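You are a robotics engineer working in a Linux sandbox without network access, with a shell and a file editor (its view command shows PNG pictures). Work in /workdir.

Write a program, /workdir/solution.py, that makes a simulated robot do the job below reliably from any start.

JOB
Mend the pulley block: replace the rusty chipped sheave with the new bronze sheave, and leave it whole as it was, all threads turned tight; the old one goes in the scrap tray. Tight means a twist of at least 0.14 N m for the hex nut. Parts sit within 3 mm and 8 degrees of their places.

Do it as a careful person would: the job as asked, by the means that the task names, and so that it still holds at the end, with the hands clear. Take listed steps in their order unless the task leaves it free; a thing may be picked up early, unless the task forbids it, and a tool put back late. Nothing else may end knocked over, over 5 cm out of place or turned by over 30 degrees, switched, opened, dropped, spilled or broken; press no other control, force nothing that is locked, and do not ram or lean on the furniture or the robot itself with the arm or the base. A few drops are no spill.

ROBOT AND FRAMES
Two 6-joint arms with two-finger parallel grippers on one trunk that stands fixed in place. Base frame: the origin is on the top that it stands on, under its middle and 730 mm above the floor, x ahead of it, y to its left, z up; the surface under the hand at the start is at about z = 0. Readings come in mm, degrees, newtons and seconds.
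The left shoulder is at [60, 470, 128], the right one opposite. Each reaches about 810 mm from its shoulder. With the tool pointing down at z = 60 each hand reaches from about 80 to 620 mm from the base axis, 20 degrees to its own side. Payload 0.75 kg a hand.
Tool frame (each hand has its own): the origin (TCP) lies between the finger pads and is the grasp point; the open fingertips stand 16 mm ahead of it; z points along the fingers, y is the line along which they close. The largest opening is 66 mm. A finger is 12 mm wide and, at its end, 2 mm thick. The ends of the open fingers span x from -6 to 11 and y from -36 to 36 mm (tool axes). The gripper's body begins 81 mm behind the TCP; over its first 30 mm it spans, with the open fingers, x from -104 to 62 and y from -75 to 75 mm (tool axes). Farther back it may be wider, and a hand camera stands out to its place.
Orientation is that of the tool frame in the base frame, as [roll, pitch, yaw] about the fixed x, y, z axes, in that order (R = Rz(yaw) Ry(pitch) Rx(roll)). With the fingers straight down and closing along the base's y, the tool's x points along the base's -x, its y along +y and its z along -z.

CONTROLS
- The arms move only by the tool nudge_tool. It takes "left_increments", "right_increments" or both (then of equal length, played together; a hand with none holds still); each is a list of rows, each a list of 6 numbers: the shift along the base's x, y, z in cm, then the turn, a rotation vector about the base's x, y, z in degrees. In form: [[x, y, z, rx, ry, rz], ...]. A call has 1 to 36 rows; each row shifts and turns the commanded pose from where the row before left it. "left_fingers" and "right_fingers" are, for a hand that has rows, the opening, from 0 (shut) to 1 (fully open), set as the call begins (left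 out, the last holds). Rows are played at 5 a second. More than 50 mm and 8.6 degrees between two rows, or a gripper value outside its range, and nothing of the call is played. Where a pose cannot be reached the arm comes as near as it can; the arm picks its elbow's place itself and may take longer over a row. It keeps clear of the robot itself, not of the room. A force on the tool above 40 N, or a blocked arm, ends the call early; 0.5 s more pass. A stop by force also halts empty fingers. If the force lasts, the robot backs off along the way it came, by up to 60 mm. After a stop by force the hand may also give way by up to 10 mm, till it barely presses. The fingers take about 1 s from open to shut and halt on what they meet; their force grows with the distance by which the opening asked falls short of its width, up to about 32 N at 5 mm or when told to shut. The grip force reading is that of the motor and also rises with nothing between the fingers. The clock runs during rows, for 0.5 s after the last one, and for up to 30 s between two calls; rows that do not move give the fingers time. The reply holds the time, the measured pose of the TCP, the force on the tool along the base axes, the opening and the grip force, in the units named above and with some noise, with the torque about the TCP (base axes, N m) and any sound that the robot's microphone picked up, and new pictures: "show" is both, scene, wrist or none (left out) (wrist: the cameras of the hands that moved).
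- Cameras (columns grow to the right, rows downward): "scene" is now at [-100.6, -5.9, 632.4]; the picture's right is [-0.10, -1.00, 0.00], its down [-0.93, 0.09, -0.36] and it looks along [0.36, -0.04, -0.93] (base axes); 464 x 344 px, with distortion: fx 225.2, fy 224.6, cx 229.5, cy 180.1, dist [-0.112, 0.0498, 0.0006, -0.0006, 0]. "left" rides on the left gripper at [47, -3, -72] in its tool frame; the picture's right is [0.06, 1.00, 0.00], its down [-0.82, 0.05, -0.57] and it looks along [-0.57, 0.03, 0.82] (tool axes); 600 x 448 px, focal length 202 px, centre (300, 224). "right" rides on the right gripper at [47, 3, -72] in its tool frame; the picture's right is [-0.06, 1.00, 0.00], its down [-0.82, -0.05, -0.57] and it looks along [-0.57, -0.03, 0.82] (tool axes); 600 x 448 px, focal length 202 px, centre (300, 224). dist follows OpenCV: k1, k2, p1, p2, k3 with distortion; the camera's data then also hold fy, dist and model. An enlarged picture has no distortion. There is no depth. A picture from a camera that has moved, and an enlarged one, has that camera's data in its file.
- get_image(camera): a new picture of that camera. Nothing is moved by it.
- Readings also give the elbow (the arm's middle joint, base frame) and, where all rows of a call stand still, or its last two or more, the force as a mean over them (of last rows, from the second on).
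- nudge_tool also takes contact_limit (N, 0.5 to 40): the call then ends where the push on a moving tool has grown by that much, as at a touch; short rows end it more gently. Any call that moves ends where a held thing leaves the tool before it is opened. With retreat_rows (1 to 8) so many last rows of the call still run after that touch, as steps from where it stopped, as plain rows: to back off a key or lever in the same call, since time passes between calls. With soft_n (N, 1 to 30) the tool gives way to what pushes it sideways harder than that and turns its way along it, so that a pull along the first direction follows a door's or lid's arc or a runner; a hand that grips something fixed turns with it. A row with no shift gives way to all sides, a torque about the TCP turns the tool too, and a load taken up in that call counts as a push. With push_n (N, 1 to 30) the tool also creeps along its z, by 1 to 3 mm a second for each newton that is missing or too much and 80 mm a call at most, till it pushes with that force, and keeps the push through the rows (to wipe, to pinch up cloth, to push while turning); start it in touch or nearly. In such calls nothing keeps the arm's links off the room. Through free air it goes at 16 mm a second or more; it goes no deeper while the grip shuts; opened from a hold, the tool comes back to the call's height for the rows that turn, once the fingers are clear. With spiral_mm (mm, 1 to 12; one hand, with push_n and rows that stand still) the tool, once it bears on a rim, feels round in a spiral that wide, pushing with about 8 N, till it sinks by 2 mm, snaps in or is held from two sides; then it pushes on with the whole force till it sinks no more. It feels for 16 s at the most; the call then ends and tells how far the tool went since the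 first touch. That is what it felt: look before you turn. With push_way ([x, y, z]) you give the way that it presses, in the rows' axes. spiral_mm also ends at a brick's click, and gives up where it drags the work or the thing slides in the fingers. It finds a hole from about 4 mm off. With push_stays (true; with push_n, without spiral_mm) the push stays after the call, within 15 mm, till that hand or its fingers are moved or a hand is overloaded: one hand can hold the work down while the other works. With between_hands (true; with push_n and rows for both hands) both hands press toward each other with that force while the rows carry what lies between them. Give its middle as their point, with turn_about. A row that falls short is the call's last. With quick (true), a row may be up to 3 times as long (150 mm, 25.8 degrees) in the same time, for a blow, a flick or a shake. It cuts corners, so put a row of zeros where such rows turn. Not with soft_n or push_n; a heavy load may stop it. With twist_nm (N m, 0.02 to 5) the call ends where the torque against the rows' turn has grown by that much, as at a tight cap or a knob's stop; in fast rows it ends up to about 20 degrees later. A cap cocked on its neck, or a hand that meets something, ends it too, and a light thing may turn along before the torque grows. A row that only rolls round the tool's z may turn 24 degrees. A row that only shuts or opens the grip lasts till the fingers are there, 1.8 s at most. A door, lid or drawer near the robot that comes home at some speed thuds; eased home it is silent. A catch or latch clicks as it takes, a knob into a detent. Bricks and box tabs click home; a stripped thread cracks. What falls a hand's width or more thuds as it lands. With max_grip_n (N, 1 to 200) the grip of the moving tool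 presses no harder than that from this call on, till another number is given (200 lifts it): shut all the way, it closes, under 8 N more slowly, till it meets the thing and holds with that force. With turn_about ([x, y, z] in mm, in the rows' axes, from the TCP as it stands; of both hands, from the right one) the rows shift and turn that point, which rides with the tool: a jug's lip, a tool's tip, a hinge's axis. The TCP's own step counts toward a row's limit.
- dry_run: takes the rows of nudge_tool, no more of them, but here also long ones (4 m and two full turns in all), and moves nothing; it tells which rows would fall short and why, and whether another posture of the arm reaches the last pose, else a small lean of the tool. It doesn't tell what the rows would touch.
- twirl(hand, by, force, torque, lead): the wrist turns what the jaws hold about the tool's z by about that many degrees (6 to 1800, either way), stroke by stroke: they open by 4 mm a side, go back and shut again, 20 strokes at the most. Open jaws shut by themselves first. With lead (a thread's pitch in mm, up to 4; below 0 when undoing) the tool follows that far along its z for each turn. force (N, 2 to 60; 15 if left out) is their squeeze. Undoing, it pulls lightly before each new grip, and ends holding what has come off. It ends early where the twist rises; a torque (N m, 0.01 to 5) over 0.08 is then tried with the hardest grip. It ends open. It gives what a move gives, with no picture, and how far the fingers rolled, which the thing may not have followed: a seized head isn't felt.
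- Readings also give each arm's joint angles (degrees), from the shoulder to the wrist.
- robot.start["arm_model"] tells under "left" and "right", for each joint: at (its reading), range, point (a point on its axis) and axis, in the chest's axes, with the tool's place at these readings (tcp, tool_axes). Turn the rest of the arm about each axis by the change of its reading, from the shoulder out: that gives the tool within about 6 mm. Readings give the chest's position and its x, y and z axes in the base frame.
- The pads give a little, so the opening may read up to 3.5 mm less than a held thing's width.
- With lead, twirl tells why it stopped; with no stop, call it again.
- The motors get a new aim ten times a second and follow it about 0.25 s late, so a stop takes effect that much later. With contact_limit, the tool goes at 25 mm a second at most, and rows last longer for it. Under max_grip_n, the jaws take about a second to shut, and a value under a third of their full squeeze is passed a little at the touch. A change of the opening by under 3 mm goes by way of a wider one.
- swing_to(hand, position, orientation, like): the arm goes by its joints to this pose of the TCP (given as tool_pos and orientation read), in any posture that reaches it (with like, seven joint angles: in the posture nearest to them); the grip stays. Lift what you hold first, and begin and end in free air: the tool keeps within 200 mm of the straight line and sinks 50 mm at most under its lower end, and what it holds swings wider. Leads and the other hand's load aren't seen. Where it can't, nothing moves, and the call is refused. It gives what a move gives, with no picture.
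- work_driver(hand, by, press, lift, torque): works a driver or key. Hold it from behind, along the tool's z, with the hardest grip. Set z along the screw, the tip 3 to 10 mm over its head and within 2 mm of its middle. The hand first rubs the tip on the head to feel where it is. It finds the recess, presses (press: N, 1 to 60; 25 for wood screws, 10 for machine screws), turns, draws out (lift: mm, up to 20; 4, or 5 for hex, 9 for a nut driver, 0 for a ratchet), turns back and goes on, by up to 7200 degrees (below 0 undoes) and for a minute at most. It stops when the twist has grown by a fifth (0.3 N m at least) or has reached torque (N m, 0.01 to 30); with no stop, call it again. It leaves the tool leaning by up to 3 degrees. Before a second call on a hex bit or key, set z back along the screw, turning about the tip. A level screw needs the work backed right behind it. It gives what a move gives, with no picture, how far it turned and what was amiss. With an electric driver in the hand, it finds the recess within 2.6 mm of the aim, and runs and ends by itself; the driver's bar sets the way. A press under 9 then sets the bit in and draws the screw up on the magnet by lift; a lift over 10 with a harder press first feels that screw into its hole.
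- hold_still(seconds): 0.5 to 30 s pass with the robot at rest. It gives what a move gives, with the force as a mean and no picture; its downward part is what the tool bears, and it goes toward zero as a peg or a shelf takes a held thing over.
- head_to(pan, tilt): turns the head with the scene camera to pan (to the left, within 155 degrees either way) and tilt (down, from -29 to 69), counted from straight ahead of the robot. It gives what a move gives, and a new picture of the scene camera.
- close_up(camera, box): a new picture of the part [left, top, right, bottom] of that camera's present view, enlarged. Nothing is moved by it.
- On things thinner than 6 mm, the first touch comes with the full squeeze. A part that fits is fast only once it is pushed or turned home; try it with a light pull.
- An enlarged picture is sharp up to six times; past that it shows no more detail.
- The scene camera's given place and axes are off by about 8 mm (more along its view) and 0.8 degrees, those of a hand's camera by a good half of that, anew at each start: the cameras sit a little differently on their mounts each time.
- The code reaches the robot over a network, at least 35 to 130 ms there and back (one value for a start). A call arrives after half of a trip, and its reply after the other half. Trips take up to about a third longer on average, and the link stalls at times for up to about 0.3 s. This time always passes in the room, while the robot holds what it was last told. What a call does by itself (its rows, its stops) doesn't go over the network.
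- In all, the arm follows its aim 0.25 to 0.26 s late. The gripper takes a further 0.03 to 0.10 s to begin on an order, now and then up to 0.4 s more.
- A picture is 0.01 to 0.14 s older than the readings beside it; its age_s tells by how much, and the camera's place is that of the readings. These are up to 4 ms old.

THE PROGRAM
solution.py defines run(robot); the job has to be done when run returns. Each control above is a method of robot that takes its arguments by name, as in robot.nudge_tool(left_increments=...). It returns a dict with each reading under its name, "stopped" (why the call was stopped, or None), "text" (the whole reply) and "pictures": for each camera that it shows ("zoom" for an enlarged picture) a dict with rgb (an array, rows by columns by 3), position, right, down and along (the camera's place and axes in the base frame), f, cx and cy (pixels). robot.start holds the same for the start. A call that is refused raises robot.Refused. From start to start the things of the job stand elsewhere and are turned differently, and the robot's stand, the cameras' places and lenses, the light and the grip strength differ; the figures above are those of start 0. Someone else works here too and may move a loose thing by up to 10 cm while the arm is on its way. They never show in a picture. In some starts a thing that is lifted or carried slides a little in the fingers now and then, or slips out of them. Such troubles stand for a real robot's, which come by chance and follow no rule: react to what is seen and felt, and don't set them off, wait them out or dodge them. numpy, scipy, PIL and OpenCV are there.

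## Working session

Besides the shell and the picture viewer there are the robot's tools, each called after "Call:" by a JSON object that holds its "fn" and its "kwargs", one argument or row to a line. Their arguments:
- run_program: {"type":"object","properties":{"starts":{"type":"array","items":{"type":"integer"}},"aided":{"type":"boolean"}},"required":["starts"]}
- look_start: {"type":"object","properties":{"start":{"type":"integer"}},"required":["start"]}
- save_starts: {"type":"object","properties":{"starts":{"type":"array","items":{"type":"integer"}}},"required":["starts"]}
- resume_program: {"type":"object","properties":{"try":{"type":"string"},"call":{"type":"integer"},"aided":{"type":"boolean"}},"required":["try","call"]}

Start 0 reads:
clock: 0.0
left_tool_pos: [289.6, 205.4, 302.0]
left_orientation: [179.5, -0.3, -179.9]
left_wrist_force: [0.3, -0.5, -0.7]
left_wrist_torque: [-0.03, 0.05, 0.01]
left_gripper_width: 66.0
left_grip_force: 0.0
left_joint angles: [49.1, 0.4, 0.0, 75.3, 0.0, 104.9, 49.1]
left_elbow: [100.0, 423.0, 427.8]
right_tool_pos: [350.6, -50.8, 217.0]
right_orientation: [-179.3, -0.5, -179.9]
right_wrist_force: [-0.1, -1.0, -1.1]
right_wrist_torque: [0.04, -0.04, 0.0]
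right_gripper_width: 66.0
right_grip_force: 0.0
right_joint angles: [55.2, 35.8, 0.0, 38.7, 0.1, 106.4, 55.1]
right_elbow: [187.9, -286.0, 336.9]
chest position: [-0.1, -0.0, 127.8]
chest axes: [[1.0, 0.0004, 0.0], [-0.0004, 1.0, 0.0], [0.0, 0.0, 1.0]]
head pan, tilt: [-5.6, 68.8]
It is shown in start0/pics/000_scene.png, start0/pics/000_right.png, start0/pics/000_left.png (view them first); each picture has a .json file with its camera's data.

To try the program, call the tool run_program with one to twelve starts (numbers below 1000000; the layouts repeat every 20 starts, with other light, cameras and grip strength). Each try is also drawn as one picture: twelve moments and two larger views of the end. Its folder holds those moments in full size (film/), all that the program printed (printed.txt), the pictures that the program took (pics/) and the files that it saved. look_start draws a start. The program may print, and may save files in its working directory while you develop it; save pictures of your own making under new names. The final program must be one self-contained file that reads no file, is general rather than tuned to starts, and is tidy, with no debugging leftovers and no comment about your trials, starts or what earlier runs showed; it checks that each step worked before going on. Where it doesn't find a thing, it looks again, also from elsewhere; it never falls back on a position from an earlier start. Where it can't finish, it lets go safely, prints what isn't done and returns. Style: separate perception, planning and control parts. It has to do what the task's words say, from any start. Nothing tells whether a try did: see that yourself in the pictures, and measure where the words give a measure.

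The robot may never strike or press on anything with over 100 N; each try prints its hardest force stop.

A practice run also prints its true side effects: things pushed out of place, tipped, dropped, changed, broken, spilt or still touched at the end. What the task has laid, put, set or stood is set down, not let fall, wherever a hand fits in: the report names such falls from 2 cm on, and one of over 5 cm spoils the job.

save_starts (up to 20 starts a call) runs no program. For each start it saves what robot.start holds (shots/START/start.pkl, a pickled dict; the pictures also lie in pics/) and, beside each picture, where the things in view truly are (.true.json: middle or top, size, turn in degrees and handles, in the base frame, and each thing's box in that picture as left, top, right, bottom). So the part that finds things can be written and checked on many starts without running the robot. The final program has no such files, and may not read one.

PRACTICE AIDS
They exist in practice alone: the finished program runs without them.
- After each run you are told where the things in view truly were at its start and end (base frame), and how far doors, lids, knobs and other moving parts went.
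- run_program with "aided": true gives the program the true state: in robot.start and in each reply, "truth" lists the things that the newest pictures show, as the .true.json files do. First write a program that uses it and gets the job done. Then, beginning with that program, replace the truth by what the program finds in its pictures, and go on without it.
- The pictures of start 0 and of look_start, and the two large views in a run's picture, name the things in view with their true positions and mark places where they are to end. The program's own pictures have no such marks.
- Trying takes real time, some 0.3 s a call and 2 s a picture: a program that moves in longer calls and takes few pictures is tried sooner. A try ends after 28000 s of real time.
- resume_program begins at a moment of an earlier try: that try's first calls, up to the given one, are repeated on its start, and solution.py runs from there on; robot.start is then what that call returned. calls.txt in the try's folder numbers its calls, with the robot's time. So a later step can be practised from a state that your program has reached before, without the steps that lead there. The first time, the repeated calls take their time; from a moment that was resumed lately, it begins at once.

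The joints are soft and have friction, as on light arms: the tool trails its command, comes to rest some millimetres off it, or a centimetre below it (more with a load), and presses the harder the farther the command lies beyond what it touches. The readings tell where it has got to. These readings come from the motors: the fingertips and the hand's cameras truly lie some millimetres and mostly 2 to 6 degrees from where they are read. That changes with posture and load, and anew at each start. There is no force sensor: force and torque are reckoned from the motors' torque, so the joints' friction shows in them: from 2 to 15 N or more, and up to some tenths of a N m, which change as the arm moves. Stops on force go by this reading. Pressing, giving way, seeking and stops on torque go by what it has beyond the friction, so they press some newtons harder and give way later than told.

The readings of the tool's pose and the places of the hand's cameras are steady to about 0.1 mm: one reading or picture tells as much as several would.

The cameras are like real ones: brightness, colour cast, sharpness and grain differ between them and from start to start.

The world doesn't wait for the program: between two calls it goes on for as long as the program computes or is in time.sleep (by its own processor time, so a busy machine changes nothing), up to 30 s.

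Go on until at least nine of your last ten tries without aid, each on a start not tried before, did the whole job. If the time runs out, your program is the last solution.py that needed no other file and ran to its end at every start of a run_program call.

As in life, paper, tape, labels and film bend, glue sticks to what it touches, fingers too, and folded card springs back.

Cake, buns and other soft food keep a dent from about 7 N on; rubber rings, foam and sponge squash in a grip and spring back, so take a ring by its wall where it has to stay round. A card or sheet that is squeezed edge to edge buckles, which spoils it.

```bash
cd /workdir && ls -laR . | head -50 && cat start0/pics/*.json; nproc; free -g; python3 -c "import cv2, scipy, numpy; print(cv2.__version__, scipy.__version__, numpy.__version__)"; pip list 2>/dev/null
```

```text
.:
total 16
drwxr-xr-x  4 agent agent 4096 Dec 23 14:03 .
drwxr-xr-x 22 root  root  4096 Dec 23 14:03 ..
drwxr-xr-x  2 agent agent 4096 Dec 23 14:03 pics
drwxr-xr-x  3 agent agent 4096 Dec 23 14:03 start0

./pics:
total 8
drwxr-xr-x 2 agent agent 4096 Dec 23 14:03 .
drwxr-xr-x 4 agent agent 4096 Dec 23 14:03 ..

./start0:
total 12
drwxr-xr-x 3 agent agent 4096 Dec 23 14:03 .
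drwxr-xr-x 4 agent agent 4096 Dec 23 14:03 ..
drwxr-xr-x 2 agent agent 4096 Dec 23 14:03 pics

./start0/pics:
total 964
drwxr-xr-x 2 agent agent   4096 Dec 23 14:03 .
drwxr-xr-x 3 agent agent   4096 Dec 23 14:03 ..
-rw-r--r-- 1 agent agent    193 Jan  1  1970 000_left.json
-rw-r--r-- 1 agent agent 378526 Jan  1  1970 000_left.png
-rw-r--r-- 1 agent agent    196 Jan  1  1970 000_right.json
-rw-r--r-- 1 agent agent 350556 Jan  1  1970 000_right.png
-rw-r--r-- 1 agent agent    273 Jan  1  1970 000_scene.json
-rw-r--r-- 1 agent agent 230679 Jan  1  1970 000_scene.png
{"position": [241.9, 203.3, 374.3], "right": [-0.0624, 0.998, 0.0102], "down": [0.8202, 0.0455, 0.5703], "along": [0.5687, 0.044, -0.8214], "f": 202.1, "cx": 300.0, "cy": 224.0, "age_s": 0.026}{"position": [303.4, -47.0, 288.8], "right": [0.0564, 0.9984, -0.0111], "down": [0.8225, -0.0401, 0.5675], "along": [0.5661, -0.0412, -0.8233], "f": 202.1, "cx": 300.0, "cy": 224.0, "age_s": 0.04}{"position": [-100.6, -5.9, 632.4], "right": [-0.0978, -0.9952, 0.0], "down": [-0.9276, 0.0912, -0.3624], "along": [0.3606, -0.0355, -0.932], "f": 225.2, "cx": 229.5, "cy": 180.1, "fy": 224.6, "dist": [-0.112, 0.0498, 0.0006, -0.0006, 0], "model": "radial", "age_s": 0.022}2
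               total        used        free      shared  buff/cache   available
Mem:               3           0           3           0           0           3
Swap:              0           0           0
4.12.0 1.16.1 2.3.5
```

View /workdir/start0/pics/000_scene.png

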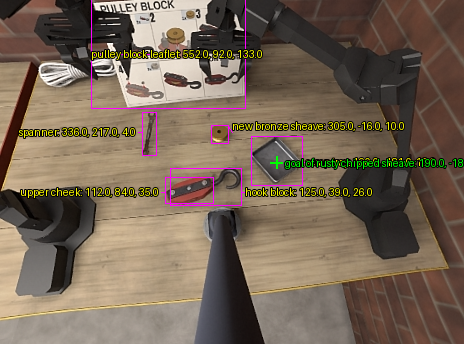

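View /workdir/start0/pics/000_right.png

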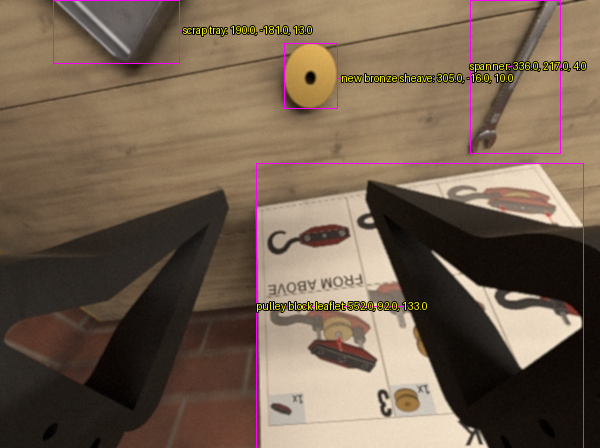

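View /workdir/start0/pics/000_left.png

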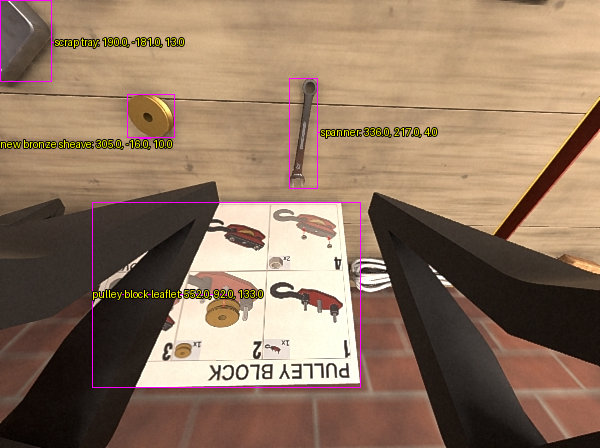

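Call:
{"fn": "save_starts", "kwargs": {
  "starts": [0,1,2,3,4,5,6,7,8,9,10,11,12,13,14,15,16,17,18,19]
}}

```text
shots/0: start.pkl, pics/000_scene.true.json, pics/000_right.true.json, pics/000_left.true.json
shots/1: start.pkl, pics/000_scene.true.json, pics/000_right.true.json, pics/000_left.true.json
shots/2: start.pkl, pics/000_scene.true.json, pics/000_right.true.json, pics/000_left.true.json
shots/3: start.pkl, pics/000_scene.true.json, pics/000_right.true.json, pics/000_left.true.json
shots/4: start.pkl, pics/000_scene.true.json, pics/000_right.true.json, pics/000_left.true.json
shots/5: start.pkl, pics/000_scene.true.json, pics/000_right.true.json, pics/000_left.true.json
shots/6: start.pkl, pics/000_scene.true.json, pics/000_right.true.json, pics/000_left.true.json
shots/7: start.pkl, pics/000_scene.true.json, pics/000_right.true.json, pics/000_left.true.json
shots/8: start.pkl, pics/000_scene.true.json, pics/000_right.true.json, pics/000_left.true.json
shots/9: start.pkl, pics/000_scene.true.json, pics/000_right.true.json, pics/000_left.true.json
shots/10: start.pkl, pics/000_scene.true.json, pics/000_right.true.json, pics/000_left.true.json
shots/11: start.pkl, pics/000_scene.true.json, pics/000_right.true.json, pics/000_left.true.json
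shots/12: start.pkl, pics/000_scene.true.json, pics/000_right.true.json, pics/000_left.true.json
shots/13: start.pkl, pics/000_scene.true.json, pics/000_right.true.json, pics/000_left.true.json
shots/14: start.pkl, pics/000_scene.true.json, pics/000_right.true.json, pics/000_left.true.json
shots/15: start.pkl, pics/000_scene.true.json, pics/000_right.true.json, pics/000_left.true.json
shots/16: start.pkl, pics/000_scene.true.json, pics/000_right.true.json, pics/000_left.true.json
shots/17: start.pkl, pics/000_scene.true.json, pics/000_right.true.json, pics/000_left.true.json
shots/18: start.pkl, pics/000_scene.true.json, pics/000_right.true.json, pics/000_left.true.json
shots/19: start.pkl, pics/000_scene.true.json, pics/000_right.true.json, pics/000_left.true.json
```

```bash
cd /workdir && ls -R shots | head -30; for f in shots/0/pics/*.true.json; do echo $f; cat $f; echo; done
```

```text
shots:
0
1
10
11
12
13
14
15
16
17
18
19
2
3
4
5
6
7
8
9

shots/0:
pics
start.pkl

shots/0/pics:
000_left.json
000_left.png
000_left.true.json
shots/0/pics/000_left.true.json
{"time_s": 0.0, "things": [{"name": "hook block", "centre": [125.0, 39.0, 26.0], "size": [225.0, 78.0, 51.0], "yaw": -77.0, "tilt": 0, "foot_top_z": [0.0, 51.0]}, {"name": "new bronze sheave", "centre": [305.0, -16.0, 10.0], "size": [56.0, 56.0, 20.0], "yaw": -66.0, "tilt": 0, "foot_top_z": [0.0, 20.0], "box": [127, 94, 174, 137]}, {"name": "upper cheek", "centre": [112.0, 84.0, 35.0], "size": [132.0, 58.0, 12.0], "yaw": -77.0, "tilt": 0, "foot_top_z": [28.0, 41.0]}, {"name": "scrap", "top": [190.0, -181.0, 4.0], "size": [104.0, 114.0], "yaw": -59.0}, {"name": "pulley block leaflet", "centre": [552.0, 92.0, 133.0], "size": [420.0, 193.0, 265.0], "yaw": -89.0, "tilt": 0, "foot_top_z": [0.0, 265.0], "box": [92,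 202, 360, 387]}, {"name": "scrap tray", "centre": [190.0, -181.0, 13.0], "size": [110.0, 120.0, 26.0], "yaw": -59.0, "tilt": 0, "foot_top_z": [0.0, 26.0], "box": [0, 0, 51, 81]}, {"name": "spanner", "centre": [336.0, 217.0, 4.0], "size": [174.0, 30.0, 9.0], "yaw": -6.0, "tilt": 1, "foot_top_z": [-2.0, 9.0], "handles": [[337.0, 216.0, 4.0]], "box": [289, 78, 317, 188]}]}
shots/0/pics/000_right.true.json
{"time_s": 0.0, "things": [{"name": "hook block", "centre": [125.0, 39.0, 26.0], "size": [225.0, 78.0, 51.0], "yaw": -77.0, "tilt": 0, "foot_top_z": [0.0, 51.0]}, {"name": "new bronze sheave", "centre": [305.0, -16.0, 10.0], "size": [56.0, 56.0, 20.0], "yaw": -66.0, "tilt": 0, "foot_top_z": [0.0, 20.0], "box": [284, 43, 337, 108]}, {"name": "upper cheek", "centre": [112.0, 84.0, 35.0], "size": [132.0, 58.0, 12.0], "yaw": -77.0, "tilt": 0, "foot_top_z": [28.0, 41.0]}, {"name": "scrap", "top": [190.0, -181.0, 4.0], "size": [104.0, 114.0], "yaw": -59.0}, {"name": "pulley block leaflet", "centre": [552.0, 92.0, 133.0], "size": [420.0, 193.0, 265.0], "yaw": -89.0, "tilt": 0, "foot_top_z": [0.0, 265.0], "box": [256, 163, 583, 448]}, {"name": "scrap tray", "centre": [190.0, -181.0, 13.0], "size": [110.0, 120.0, 26.0], "yaw": -59.0, "tilt": 0, "foot_top_z": [0.0, 26.0], "box": [53, 0, 179, 63]}, {"name": "spanner", "centre": [336.0, 217.0, 4.0], "size": [174.0, 30.0, 9.0], "yaw": -6.0, "tilt": 1, "foot_top_z": [-2.0, 9.0], "handles": [[337.0, 216.0, 4.0]], "box": [470, 0, 560, 153]}]}
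shots/0/pics/000_scene.true.json
{"time_s": 0.0, "things": [{"name": "hook block", "centre": [125.0, 39.0, 26.0], "size": [225.0, 78.0, 51.0], "yaw": -77.0, "tilt": 0, "foot_top_z": [0.0, 51.0], "box": [170, 168, 241, 205]}, {"name": "new bronze sheave", "centre": [305.0, -16.0, 10.0], "size": [56.0, 56.0, 20.0], "yaw": -66.0, "tilt": 0, "foot_top_z": [0.0, 20.0], "box": [211, 125, 228, 143]}, {"name": "upper cheek", "centre": [112.0, 84.0, 35.0], "size": [132.0, 58.0, 12.0], "yaw": -77.0, "tilt": 0, "foot_top_z": [28.0, 41.0], "box": [165, 177, 213, 203]}, {"name": "scrap", "top": [190.0, -181.0, 4.0], "size": [104.0, 114.0], "yaw": -59.0}, {"name": "pulley block leaflet", "centre": [552.0, 92.0, 133.0], "size": [420.0, 193.0, 265.0], "yaw": -89.0, "tilt": 0, "foot_top_z": [0.0, 265.0], "box": [91, -3, 245, 108]}, {"name": "scrap tray", "centre": [190.0, -181.0, 13.0], "size": [110.0, 120.0, 26.0], "yaw": -59.0, "tilt": 0, "foot_top_z": [0.0, 26.0], "box": [251, 136, 302, 185]}, {"name": "spanner", "centre": [336.0, 217.0, 4.0], "size": [174.0, 30.0, 9.0], "yaw": -6.0, "tilt": 1, "foot_top_z": [-2.0, 9.0], "handles": [[337.0, 216.0, 4.0]], "box": [142, 112, 156, 155]}]}
```

```bash
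cd /workdir && cat > tab.py <<'E'
import json,pickle
for s in range(20):
    T={}
    for c in ['scene','left','right']:
        for t in json.load(open(f'shots/{s}/pics/000_{c}.true.json'))['things']:
            T[t['name']]=t
    d=pickle.load(open(f'shots/{s}/start.pkl','rb'))
    print(s, d['left_tool_pos'], d['right_tool_pos'], d['head pan, tilt'], d['chest position'])
    for n,t in T.items():
        print('   ',n, t.get('centre',t.get('top')), t['size'], t['yaw'], t.get('foot_top_z'))
E
python3 tab.py; python3 - <<'E'
import pickle
d=pickle.load(open('/workdir/shots/0/start.pkl','rb'))
for k,v in d.items():
    if k=='pictures':
        for c,p in v.items(): print(c,{a:(b if a!='rgb' else b.shape) for a,b in p.items()})
    else: print(k,':',v)
E
```

```text
0 [289.6, 205.4, 302.0] [350.6, -50.8, 217.0] [-5.6, 68.8] [-0.1, -0.0, 127.8]
    hook block [125.0, 39.0, 26.0] [225.0, 78.0, 51.0] -77.0 [0.0, 51.0]
    new bronze sheave [305.0, -16.0, 10.0] [56.0, 56.0, 20.0] -66.0 [0.0, 20.0]
    upper cheek [112.0, 84.0, 35.0] [132.0, 58.0, 12.0] -77.0 [28.0, 41.0]
    scrap [190.0, -181.0, 4.0] [104.0, 114.0] -59.0 None
    pulley block leaflet [552.0, 92.0, 133.0] [420.0, 193.0, 265.0] -89.0 [0.0, 265.0]
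    scrap tray [190.0, -181.0, 13.0] [110.0, 120.0, 26.0] -59.0 [0.0, 26.0]
    spanner [336.0, 217.0, 4.0] [174.0, 30.0, 9.0] -6.0 [-2.0, 9.0]
1 [278.0, 84.2, 278.1] [313.5, -165.6, 260.0] [-0.6, 63.9] [0.1, -0.0, 127.9]
    hook block [324.0, -54.0, 26.0] [225.0, 78.0, 51.0] -117.0 [0.0, 51.0]
    new bronze sheave [199.0, 251.0, 10.0] [56.0, 56.0, 20.0] 140.0 [0.0, 20.0]
    upper cheek [344.0, -11.0, 35.0] [132.0, 58.0, 12.0] -117.0 [28.0, 41.0]
    hex nut [323.0, -52.0, 44.0] [13.0, 15.0, 6.0] -117.0 [40.0, 47.0]
    rusty chipped sheave [344.0, -12.0, 17.0] [56.0, 56.0, 20.0] -117.0 [7.0, 27.0]
    scrap [115.0, -251.0, 4.0] [104.0, 114.0] -52.0 None
    spanner [300.0, 147.0, 4.0] [174.0, 30.0, 9.0] 0.0 [-2.0, 9.0]
    scrap tray [115.0, -251.0, 13.0] [110.0, 120.0, 26.0] -52.0 [0.0, 26.0]
    pulley block leaflet [610.0, -55.0, 133.0] [420.0, 193.0, 265.0] -98.0 [0.0, 265.0]
2 [345.1, 80.4, 217.6] [325.2, -141.2, 266.4] [-4.2, 63.1] [-0.2, 0.1, 128.0]
    hook block [328.0, -68.0, 26.0] [225.0, 78.0, 51.0] -128.0 [0.0, 51.0]
    new bronze sheave [106.0, 302.0, 10.0] [56.0, 56.0, 20.0] -116.0 [0.0, 20.0]
    upper cheek [355.0, -30.0, 35.0] [132.0, 58.0, 12.0] -128.0 [28.0, 41.0]
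    hex nut [326.0, -66.0, 44.0] [13.0, 15.0, 6.0] -128.0 [40.0, 47.0]
    rusty chipped sheave [355.0, -30.0, 17.0] [56.0, 56.0, 20.0] -128.0 [7.0, 27.0]
    scrap [211.0, -272.0, 4.0] [104.0, 114.0] -104.0 None
    spanner [261.0, 132.0, 4.0] [174.0, 30.0, 9.0] 35.0 [-2.0, 9.0]
    scrap tray [211.0, -272.0, 13.0] [110.0, 120.0, 26.0] -104.0 [0.0, 26.0]
    pulley block leaflet [611.0, -107.0, 133.0] [420.0, 193.0, 265.0] -108.0 [0.0, 265.0]
3 [345.9, 77.5, 217.6] [286.7, -208.6, 294.8] [13.8, 63.6] [0.0, 0.1, 128.2]
    hook block [218.0, -81.0, 26.0] [225.0, 78.0, 51.0] -92.0 [0.0, 51.0]
    new bronze sheave [270.0, 229.0, 10.0] [56.0, 56.0, 20.0] -125.0 [0.0, 20.0]
    upper cheek [218.0, -35.0, 35.0] [132.0, 58.0, 12.0] -92.0 [28.0, 41.0]
    hex nut [216.0, -81.0, 44.0] [13.0, 15.0, 6.0] -92.0 [40.0, 47.0]
    rusty chipped sheave [218.0, -35.0, 17.0] [56.0, 56.0, 20.0] -92.0 [7.0, 27.0]
    scrap [355.0, -228.0, 4.0] [104.0, 114.0] -82.0 None
    spanner [340.0, 72.0, 4.0] [174.0, 30.0, 9.0] 5.0 [-2.0, 9.0]
    scrap tray [355.0, -228.0, 13.0] [110.0, 120.0, 26.0] -82.0 [0.0, 26.0]
    pulley block leaflet [576.0, -107.0, 133.0] [420.0, 193.0, 265.0] -81.0 [0.0, 265.0]
4 [343.9, 83.7, 217.6] [313.9, -164.4, 263.8] [-3.0, 63.1] [-0.1, -0.1, 128.0]
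    hook block [223.0, -68.0, 26.0] [225.0, 78.0, 51.0] -54.0 [0.0, 51.0]
    new bronze sheave [196.0, 257.0, 10.0] [56.0, 56.0, 20.0] -131.0 [0.0, 20.0]
    upper cheek [195.0, -31.0, 35.0] [132.0, 58.0, 12.0] -54.0 [28.0, 41.0]
    hex nut [222.0, -68.0, 44.0] [13.0, 15.0, 6.0] -54.0 [40.0, 47.0]
    scrap [194.0, -282.0, 4.0] [104.0, 114.0] -74.0 None
    pulley block leaflet [489.0, 10.0, 133.0] [420.0, 193.0, 265.0] -92.0 [0.0, 265.0]
    spanner [262.0, 127.0, 4.0] [174.0, 30.0, 9.0] 7.0 [-2.0, 9.0]
    scrap tray [194.0, -282.0, 13.0] [110.0, 120.0, 26.0] -74.0 [0.0, 26.0]
5 [297.4, 294.4, 325.3] [290.1, -3.8, 216.5] [4.0, 61.7] [0.1, 0.1, 127.9]
    hook block [173.0, 77.0, 26.0] [225.0, 78.0, 51.0] -87.0 [0.0, 51.0]
    new bronze sheave [320.0, 94.0, 10.0] [56.0, 56.0, 20.0] 106.0 [0.0, 20.0]
    upper cheek [169.0, 123.0, 35.0] [132.0, 58.0, 12.0] -87.0 [28.0, 41.0]
    rusty chipped sheave [169.0, 123.0, 17.0] [56.0, 56.0, 20.0] -87.0 [7.0, 27.0]
    scrap [339.0, -123.0, 4.0] [104.0, 114.0] -124.0 None
    scrap tray [339.0, -123.0, 13.0] [110.0, 120.0, 26.0] -124.0 [0.0, 26.0]
    spanner [315.0, 274.0, 4.0] [174.0, 30.0, 9.0] -4.0 [-2.0, 9.0]
    pulley block leaflet [671.0, 131.0, 133.0] [420.0, 193.0, 265.0] -98.0 [0.0, 265.0]
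6 [323.5, 145.5, 254.7] [341.7, -93.7, 217.5] [3.2, 61.4] [-0.0, -0.0, 127.9]
    hook block [253.0, 7.0, 26.0] [225.0, 78.0, 51.0] -148.0 [0.0, 51.0]
    new bronze sheave [186.0, 282.0, 10.0] [56.0, 56.0, 20.0] -28.0 [0.0, 20.0]
    upper cheek [292.0, 33.0, 35.0] [132.0, 58.0, 12.0] -148.0 [28.0, 41.0]
    hex nut [253.0, 9.0, 44.0] [13.0, 15.0, 6.0] -148.0 [40.0, 47.0]
    rusty chipped sheave [292.0, 33.0, 17.0] [56.0, 56.0, 20.0] -148.0 [7.0, 27.0]
    scrap [289.0, -268.0, 4.0] [104.0, 114.0] -105.0 None
    spanner [257.0, 145.0, 4.0] [174.0, 30.0, 9.0] 10.0 [-2.0, 9.0]
    scrap tray [289.0, -268.0, 13.0] [110.0, 120.0, 26.0] -105.0 [0.0, 26.0]
    pulley block leaflet [608.0, -13.0, 133.0] [420.0, 193.0, 265.0] -99.0 [0.0, 265.0]
7 [365.5, 204.3, 218.7] [329.8, -127.9, 218.6] [5.3, 56.2] [-0.0, -0.1, 128.2]
    hook block [383.0, 5.0, 26.0] [225.0, 78.0, 51.0] -57.0 [0.0, 51.0]
    new bronze sheave [244.0, 367.0, 10.0] [56.0, 56.0, 20.0] 128.0 [0.0, 20.0]
    upper cheek [356.0, 43.0, 35.0] [132.0, 58.0, 12.0] -57.0 [28.0, 41.0]
    hex nut [381.0, 4.0, 44.0] [13.0, 15.0, 6.0] -57.0 [40.0, 47.0]
    rusty chipped sheave [356.0, 43.0, 17.0] [56.0, 56.0, 20.0] -57.0 [7.0, 27.0]
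    scrap [239.0, -224.0, 4.0] [104.0, 114.0] -98.0 None
    spanner [303.0, 234.0, 4.0] [174.0, 30.0, 9.0] 38.0 [-2.0, 9.0]
    scrap tray [239.0, -224.0, 13.0] [110.0, 120.0, 26.0] -98.0 [0.0, 26.0]
    pulley block leaflet [650.0, 102.0, 133.0] [420.0, 193.0, 265.0] -86.0 [0.0, 265.0]
8 [340.2, 100.6, 249.0] [364.1, -205.7, 218.7] [-10.9, 58.6] [-0.1, 0.2, 128.0]
    hook block [406.0, -119.0, 26.0] [225.0, 78.0, 51.0] -99.0 [0.0, 51.0]
    new bronze sheave [301.0, 128.0, 10.0] [56.0, 56.0, 20.0] -165.0 [0.0, 20.0]
    upper cheek [411.0, -73.0, 35.0] [132.0, 58.0, 12.0] -99.0 [28.0, 41.0]
    hex nut [404.0, -118.0, 44.0] [13.0, 15.0, 6.0] -99.0 [40.0, 47.0]
    rusty chipped sheave [411.0, -73.0, 17.0] [56.0, 56.0, 20.0] -99.0 [7.0, 27.0]
    scrap [184.0, -128.0, 4.0] [104.0, 114.0] -84.0 None
    spanner [221.0, 39.0, 4.0] [174.0, 30.0, 9.0] -5.0 [-2.0, 9.0]
    scrap tray [184.0, -128.0, 13.0] [110.0, 120.0, 26.0] -84.0 [0.0, 26.0]
    pulley block leaflet [631.0, -243.0, 133.0] [420.0, 193.0, 265.0] -76.0 [0.0, 265.0]
9 [290.1, 13.1, 216.7] [302.6, -288.8, 337.7] [0.5, 62.4] [-0.1, 0.3, 128.0]
    hook block [302.0, -101.0, 26.0] [225.0, 78.0, 51.0] -72.0 [0.0, 51.0]
    new bronze sheave [110.0, 154.0, 10.0] [56.0, 56.0, 20.0] -43.0 [0.0, 20.0]
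    upper cheek [286.0, -57.0, 35.0] [132.0, 58.0, 12.0] -72.0 [28.0, 41.0]
    hex nut [300.0, -101.0, 44.0] [13.0, 15.0, 6.0] -72.0 [40.0, 47.0]
    scrap [242.0, -312.0, 4.0] [104.0, 114.0] -82.0 None
    spanner [258.0, 67.0, 4.0] [174.0, 30.0, 9.0] -6.0 [-2.0, 9.0]
    scrap tray [242.0, -312.0, 13.0] [110.0, 120.0, 26.0] -82.0 [0.0, 26.0]
    pulley block leaflet [582.0, -132.0, 133.0] [420.0, 193.0, 265.0] -75.0 [0.0, 265.0]
10 [435.6, 396.9, 218.8] [288.9, -22.1, 216.2] [-0.1, 58.5] [0.1, -0.1, 128.0]
    hook block [207.0, 92.0, 26.0] [225.0, 78.0, 51.0] -92.0 [0.0, 51.0]
    new bronze sheave [316.0, 58.0, 10.0] [56.0, 56.0, 20.0] -137.0 [0.0, 20.0]
    upper cheek [207.0, 138.0, 35.0] [132.0, 58.0, 12.0] -92.0 [28.0, 41.0]
    hex nut [205.0, 92.0, 44.0] [13.0, 15.0, 6.0] -92.0 [40.0, 47.0]
    scrap [156.0, -143.0, 4.0] [104.0, 114.0] -78.0 None
    spanner [356.0, 254.0, 4.0] [174.0, 30.0, 9.0] -23.0 [-2.0, 9.0]
    scrap tray [156.0, -143.0, 13.0] [110.0, 120.0, 26.0] -78.0 [0.0, 26.0]
    hank of rope [670.0, 530.0, 44.0] [267.0, 87.0, 89.0] -78.0 [0.0, 89.0]
    pulley block leaflet [616.0, 107.0, 133.0] [420.0, 193.0, 265.0] -94.0 [0.0, 265.0]
11 [331.7, 125.4, 242.7] [318.4, -155.8, 275.2] [-11.6, 68.8] [-0.1, -0.1, 127.9]
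    hook block [311.0, -17.0, 26.0] [225.0, 78.0, 51.0] -40.0 [0.0, 51.0]
    new bronze sheave [109.0, 208.0, 10.0] [56.0, 56.0, 20.0] 139.0 [0.0, 20.0]
    upper cheek [274.0, 12.0, 35.0] [132.0, 58.0, 12.0] -40.0 [28.0, 41.0]
    hex nut [309.0, -18.0, 44.0] [13.0, 15.0, 6.0] -40.0 [40.0, 47.0]
    rusty chipped sheave [274.0, 12.0, 17.0] [56.0, 56.0, 20.0] -40.0 [7.0, 27.0]
    scrap [240.0, -238.0, 4.0] [104.0, 114.0] -117.0 None
    spanner [330.0, 195.0, 4.0] [174.0, 30.0, 9.0] 29.0 [-2.0, 9.0]
    scrap tray [240.0, -238.0, 13.0] [110.0, 120.0, 26.0] -117.0 [0.0, 26.0]
    pulley block leaflet [645.0, -64.0, 133.0] [420.0, 193.0, 265.0] -98.0 [0.0, 265.0]
12 [317.9, 156.7, 245.9] [318.5, -155.3, 218.4] [4.4, 67.4] [-0.1, -0.1, 128.0]
    hook block [183.0, -25.0, 26.0] [225.0, 78.0, 51.0] -59.0 [0.0, 51.0]
    new bronze sheave [283.0, 248.0, 10.0] [56.0, 56.0, 20.0] 114.0 [0.0, 20.0]
    upper cheek [157.0, 14.0, 35.0] [132.0, 58.0, 12.0] -59.0 [28.0, 41.0]
    scrap [228.0, -217.0, 4.0] [104.0, 114.0] -88.0 None
    scrap tray [228.0, -217.0, 13.0] [110.0, 120.0, 26.0] -88.0 [0.0, 26.0]
    pulley block leaflet [535.0, -149.0, 133.0] [420.0, 193.0, 265.0] -110.0 [0.0, 265.0]
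    spanner [235.0, 160.0, 4.0] [174.0, 30.0, 9.0] -1.0 [-2.0, 9.0]
13 [347.4, 69.7, 218.1] [295.3, -196.2, 293.1] [-3.3, 62.1] [0.0, -0.1, 128.0]
    hook block [308.0, -81.0, 26.0] [225.0, 78.0, 51.0] -42.0 [0.0, 51.0]
    new bronze sheave [55.0, 229.0, 10.0] [56.0, 56.0, 20.0] 142.0 [0.0, 20.0]
    upper cheek [272.0, -52.0, 35.0] [132.0, 58.0, 12.0] -42.0 [28.0, 41.0]
    hex nut [306.0, -82.0, 44.0] [13.0, 15.0, 6.0] -42.0 [40.0, 47.0]
    rusty chipped sheave [272.0, -52.0, 17.0] [56.0, 56.0, 20.0] -42.0 [7.0, 27.0]
    scrap [318.0, -283.0, 4.0] [104.0, 114.0] -92.0 None
    spanner [359.0, 101.0, 4.0] [174.0, 30.0, 9.0] -9.0 [-2.0, 9.0]
    scrap tray [318.0, -283.0, 13.0] [110.0, 120.0, 26.0] -92.0 [0.0, 26.0]
    pulley block leaflet [617.0, -109.0, 133.0] [420.0, 193.0, 265.0] -99.0 [0.0, 265.0]
14 [395.6, 469.6, 204.3] [303.7, -331.7, 344.5] [-17.1, 65.1] [0.1, -0.1, 128.0]
    hook block [178.0, -184.0, 26.0] [225.0, 78.0, 51.0] -141.0 [0.0, 51.0]
    new bronze sheave [272.0, 158.0, 10.0] [56.0, 56.0, 20.0] -124.0 [0.0, 20.0]
    upper cheek [213.0, -154.0, 35.0] [132.0, 58.0, 12.0] -141.0 [28.0, 41.0]
    hex nut [177.0, -182.0, 44.0] [13.0, 15.0, 6.0] -141.0 [40.0, 47.0]
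    rusty chipped sheave [213.0, -154.0, 17.0] [56.0, 56.0, 20.0] -141.0 [7.0, 27.0]
    scrap [390.0, -168.0, 4.0] [104.0, 114.0] 155.0 None
    scrap tray [390.0, -168.0, 13.0] [110.0, 120.0, 26.0] 155.0 [0.0, 26.0]
    hank of rope [720.0, 330.0, 44.0] [267.0, 87.0, 89.0] -78.0 [0.0, 89.0]
15 [307.7, 176.8, 272.9] [332.6, -121.6, 217.9] [-3.5, 68.8] [-0.1, -0.1, 128.2]
    hook block [173.0, -12.0, 26.0] [225.0, 78.0, 51.0] -59.0 [0.0, 51.0]
    new bronze sheave [100.0, 297.0, 10.0] [56.0, 56.0, 20.0] 7.0 [0.0, 20.0]
    upper cheek [147.0, 27.0, 35.0] [132.0, 58.0, 12.0] -59.0 [28.0, 41.0]
    scrap [241.0, -260.0, 4.0] [104.0, 114.0] -110.0 None
    pulley block leaflet [478.0, -4.0, 133.0] [420.0, 193.0, 265.0] -89.0 [0.0, 265.0]
    scrap tray [241.0, -260.0, 13.0] [110.0, 120.0, 26.0] -110.0 [0.0, 26.0]
    spanner [197.0, 143.0, 4.0] [174.0, 30.0, 9.0] 5.0 [-2.0, 9.0]
16 [310.0, 281.6, 312.9] [289.3, -18.3, 216.6] [3.1, 52.9] [-0.0, -0.0, 128.0]
    hook block [252.0, 43.0, 26.0] [225.0, 78.0, 51.0] -124.0 [0.0, 51.0]
    new bronze sheave [287.0, 393.0, 10.0] [56.0, 56.0, 20.0] -153.0 [0.0, 20.0]
    upper cheek [276.0, 82.0, 35.0] [132.0, 58.0, 12.0] -124.0 [28.0, 41.0]
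    hex nut [250.0, 44.0, 44.0] [13.0, 15.0, 6.0] -124.0 [40.0, 47.0]
    rusty chipped sheave [276.0, 82.0, 17.0] [56.0, 56.0, 20.0] -124.0 [7.0, 27.0]
    scrap [275.0, -199.0, 4.0] [104.0, 114.0] -60.0 None
    scrap tray [275.0, -199.0, 13.0] [110.0, 120.0, 26.0] -60.0 [0.0, 26.0]
    pulley block leaflet [570.0, -79.0, 133.0] [420.0, 193.0, 265.0] -86.0 [0.0, 265.0]
    spanner [278.0, 224.0, 4.0] [174.0, 30.0, 9.0] -15.0 [-2.0, 9.0]
17 [290.0, 8.6, 217.1] [296.9, -295.1, 333.1] [-1.0, 62.2] [0.0, 0.1, 128.1]
    hook block [147.0, -119.0, 26.0] [225.0, 78.0, 51.0] -98.0 [0.0, 51.0]
    new bronze sheave [218.0, 246.0, 10.0] [56.0, 56.0, 20.0] 88.0 [0.0, 20.0]
    upper cheek [152.0, -73.0, 35.0] [132.0, 58.0, 12.0] -98.0 [28.0, 41.0]
    rusty chipped sheave [152.0, -73.0, 17.0] [56.0, 56.0, 20.0] -98.0 [7.0, 27.0]
    scrap [304.0, -258.0, 4.0] [104.0, 114.0] -94.0 None
    spanner [415.0, 25.0, 4.0] [174.0, 30.0, 9.0] -16.0 [-2.0, 9.0]
    scrap tray [304.0, -258.0, 13.0] [110.0, 120.0, 26.0] -94.0 [0.0, 26.0]
    pulley block leaflet [686.0, -100.0, 133.0] [420.0, 193.0, 265.0] -90.0 [0.0, 265.0]
18 [321.7, 150.0, 244.9] [335.9, -112.1, 217.4] [16.4, 61.0] [0.2, -0.1, 128.0]
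    hook block [372.0, -15.0, 26.0] [225.0, 78.0, 51.0] -81.0 [0.0, 51.0]
    new bronze sheave [91.0, 70.0, 10.0] [56.0, 56.0, 20.0] -7.0 [0.0, 20.0]
    upper cheek [363.0, 31.0, 35.0] [132.0, 58.0, 12.0] -81.0 [28.0, 41.0]
    hex nut [370.0, -14.0, 44.0] [13.0, 15.0, 6.0] -81.0 [40.0, 47.0]
    rusty chipped sheave [363.0, 31.0, 17.0] [56.0, 56.0, 20.0] -81.0 [7.0, 27.0]
    scrap [185.0, -58.0, 4.0] [104.0, 114.0] -70.0 None
    spanner [238.0, 228.0, 4.0] [174.0, 30.0, 9.0] -13.0 [-2.0, 9.0]
    scrap tray [185.0, -58.0, 13.0] [110.0, 120.0, 26.0] -70.0 [0.0, 26.0]
    pulley block leaflet [613.0, 56.0, 133.0] [420.0, 193.0, 265.0] -109.0 [0.0, 265.0]
19 [284.1, 61.5, 272.0] [426.2, -323.9, 218.9] [-9.4, 59.4] [-0.1, -0.0, 128.1]
    hook block [308.0, -54.0, 26.0] [225.0, 78.0, 51.0] -52.0 [0.0, 51.0]
    new bronze sheave [95.0, 61.0, 10.0] [56.0, 56.0, 20.0] -60.0 [0.0, 20.0]
    upper cheek [277.0, -18.0, 35.0] [132.0, 58.0, 12.0] -52.0 [28.0, 41.0]
    hex nut [306.0, -55.0, 44.0] [13.0, 15.0, 6.0] -52.0 [40.0, 47.0]
    scrap [280.0, -298.0, 4.0] [104.0, 114.0] -106.0 None
    scrap tray [280.0, -298.0, 13.0] [110.0, 120.0, 26.0] -106.0 [0.0, 26.0]
    spanner [301.0, 91.0, 4.0] [174.0, 30.0, 9.0] -1.0 [-2.0, 9.0]
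    pulley block leaflet [579.0, -14.0, 133.0] [420.0, 193.0, 265.0] -79.0 [0.0, 265.0]
stopped : None
text : clock: 0.0
left_tool_pos: [289.6, 205.4, 302.0]
left_orientation: [179.5, -0.3, -179.9]
left_wrist_force: [0.3, -0.5, -0.7]
left_wrist_torque: [-0.03, 0.05, 0.01]
left_gripper_width: 66.0
left_grip_force: 0.0
left_joint angles: [49.1, 0.4, 0.0, 75.3, 0.0, 104.9, 49.1]
left_elbow: [100.0, 423.0, 427.8]
right_tool_pos: [350.6, -50.8, 217.0]
right_orientation: [-179.3, -0.5, -179.9]
right_wrist_force: [-0.1, -1.0, -1.1]
right_wrist_torque: [0.04, -0.04, 0.0]
right_gripper_width: 66.0
right_grip_force: 0.0
right_joint angles: [55.2, 35.8, 0.0, 38.7, 0.1, 106.4, 55.1]
right_elbow: [187.9, -286.0, 336.9]
chest position: [-0.1, -0.0, 127.8]
chest axes: [[1.0, 0.0004, 0.0], [-0.0004, 1.0, 0.0], [0.0, 0.0, 1.0]]
head pan, tilt: [-5.6, 68.8]
clock : 0.0
left_tool_pos : [289.6, 205.4, 302.0]
left_orientation : [179.5, -0.3, -179.9]
left_wrist_force : [0.3, -0.5, -0.7]
left_wrist_torque : [-0.03, 0.05, 0.01]
left_gripper_width : 66.0
left_grip_force : 0.0
left_joint angles : [49.1, 0.4, 0.0, 75.3, 0.0, 104.9, 49.1]
left_elbow : [100.0, 423.0, 427.8]
right_tool_pos : [350.6, -50.8, 217.0]
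right_orientation : [-179.3, -0.5, -179.9]
right_wrist_force : [-0.1, -1.0, -1.1]
right_wrist_torque : [0.04, -0.04, 0.0]
right_gripper_width : 66.0
right_grip_force : 0.0
right_joint angles : [55.2, 35.8, 0.0, 38.7, 0.1, 106.4, 55.1]
right_elbow : [187.9, -286.0, 336.9]
chest position : [-0.1, -0.0, 127.8]
chest axes : [[1.0, 0.0004, 0.0], [-0.0004, 1.0, 0.0], [0.0, 0.0, 1.0]]
head pan, tilt : [-5.6, 68.8]
scene {'position': array([-100.6,   -5.9,  632.4]), 'right': array([-0.0978, -0.9952,  0.    ]), 'down': array([-0.9276,  0.0912, -0.3624]), 'along': array([ 0.3606, -0.0355, -0.932 ]), 'f': 225.2, 'cx': 229.5, 'cy': 180.1, 'fy': 224.6, 'dist': array([-0.112 ,  0.0498,  0.0006, -0.0006,  0.    ]), 'model': 'radial', 'age_s': 0.022, 'rgb': (344, 464, 3)}
right {'position': array([303.4, -47. , 288.8]), 'right': array([ 0.0564,  0.9984, -0.0111]), 'down': array([ 0.8225, -0.0401,  0.5675]), 'along': array([ 0.5661, -0.0412, -0.8233]), 'f': 202.1, 'cx': 300.0, 'cy': 224.0, 'age_s': 0.04, 'rgb': (448, 600, 3)}
left {'position': array([241.9, 203.3, 374.3]), 'right': array([-0.0624,  0.998 ,  0.0102]), 'down': array([0.8202, 0.0455, 0.5703]), 'along': array([ 0.5687,  0.044 , -0.8214]), 'f': 202.1, 'cx': 300.0, 'cy': 224.0, 'age_s': 0.026, 'rgb': (448, 600, 3)}
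arm_model : {'left': {'at': [49.08, 0.43, 0.0, 75.3, -0.04, 104.91, 49.11], 'range': [[-175.0, 175.0], [-104.0, 70.0], [0.0, 0.0], [2.0, 178.0], [-175.0, 175.0], [-105.0, 126.0], [-175.0, 175.0]], 'point': [[60.0, 470.0, -48.0], [60.0, 470.0, 0.0], [60.0, 470.0, 0.0], [100.5, 423.3, 299.6], [227.4, 276.8, 348.9], [290.9, 203.6, 373.5], [290.2, 204.5, 268.8]], 'axis': [[0.0, 0.0, -1.0], [0.7557, 0.6549, 0.0], [0.0, 0.0, 0.0], [0.7557, 0.6549, 0.0], [-0.6347, 0.7324, -0.2465], [0.7556, 0.6551, 0.0006], [0.0069, -0.0089, 0.9999]], 'slides': [False, False, False, False, False, False, False], 'tcp': [289.6, 205.4, 173.8], 'tool_axes': [[-1.0, -0.0014, 0.0061], [-0.0014, 1.0, 0.0089], [-0.0061, 0.0089, -0.9999]]}, 'right': {'at': [55.23, 35.8, 0.0, 38.7, 0.09, 106.39, 55.09], 'range': [[-175.0, 175.0], [-104.0, 70.0], [0.0, 0.0], [2.0, 178.0], [-175.0, 175.0], [-105.0, 126.0], [-175.0, 175.0]], 'point': [[60.0, -470.0, -48.0], [60.0, -470.0, 0.0], [60.0, -470.0, 0.0], [187.6, -286.2, 208.5], [297.5, -127.8, 262.0], [352.5, -48.7, 288.7], [351.4, -49.9, 184.0]], 'axis': [[0.0, 0.0, 1.0], [-0.8215, 0.5702, 0.0], [0.0, 0.0, 0.0], [-0.8215, 0.5702, 0.0], [0.5495, 0.7916, 0.2672], [-0.8217, 0.5699, 0.0015], [-0.0101, -0.0119, -0.9999]], 'slides': [False, False, False, False, False, False, False], 'tcp': [350.5, -51.1, 89.0], 'tool_axes': [[-1.0, -0.0021, 0.0094], [-0.0022, 0.9999, -0.0119], [-0.0093, -0.0119, -0.9999]]}}
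```

```bash
cd /workdir && mkdir -p v && python3 - <<'E'
import cv2,numpy as np
ims=[cv2.imread(f'shots/{s}/pics/000_scene.png') for s in range(20)]
for k in range(2):
    sub=ims[k*10:(k+1)*10]+[np.zeros_like(ims[0])]*2
    for i,im in enumerate(sub[:10]): cv2.putText(im,str(k*10+i),(5,330),0,1,(0,255,0),2)
    cv2.imwrite(f'v/m{k}.png',np.vstack([np.hstack(sub[r*4:(r+1)*4]) for r in range(3)]))
E
```

```text
(no output)
```

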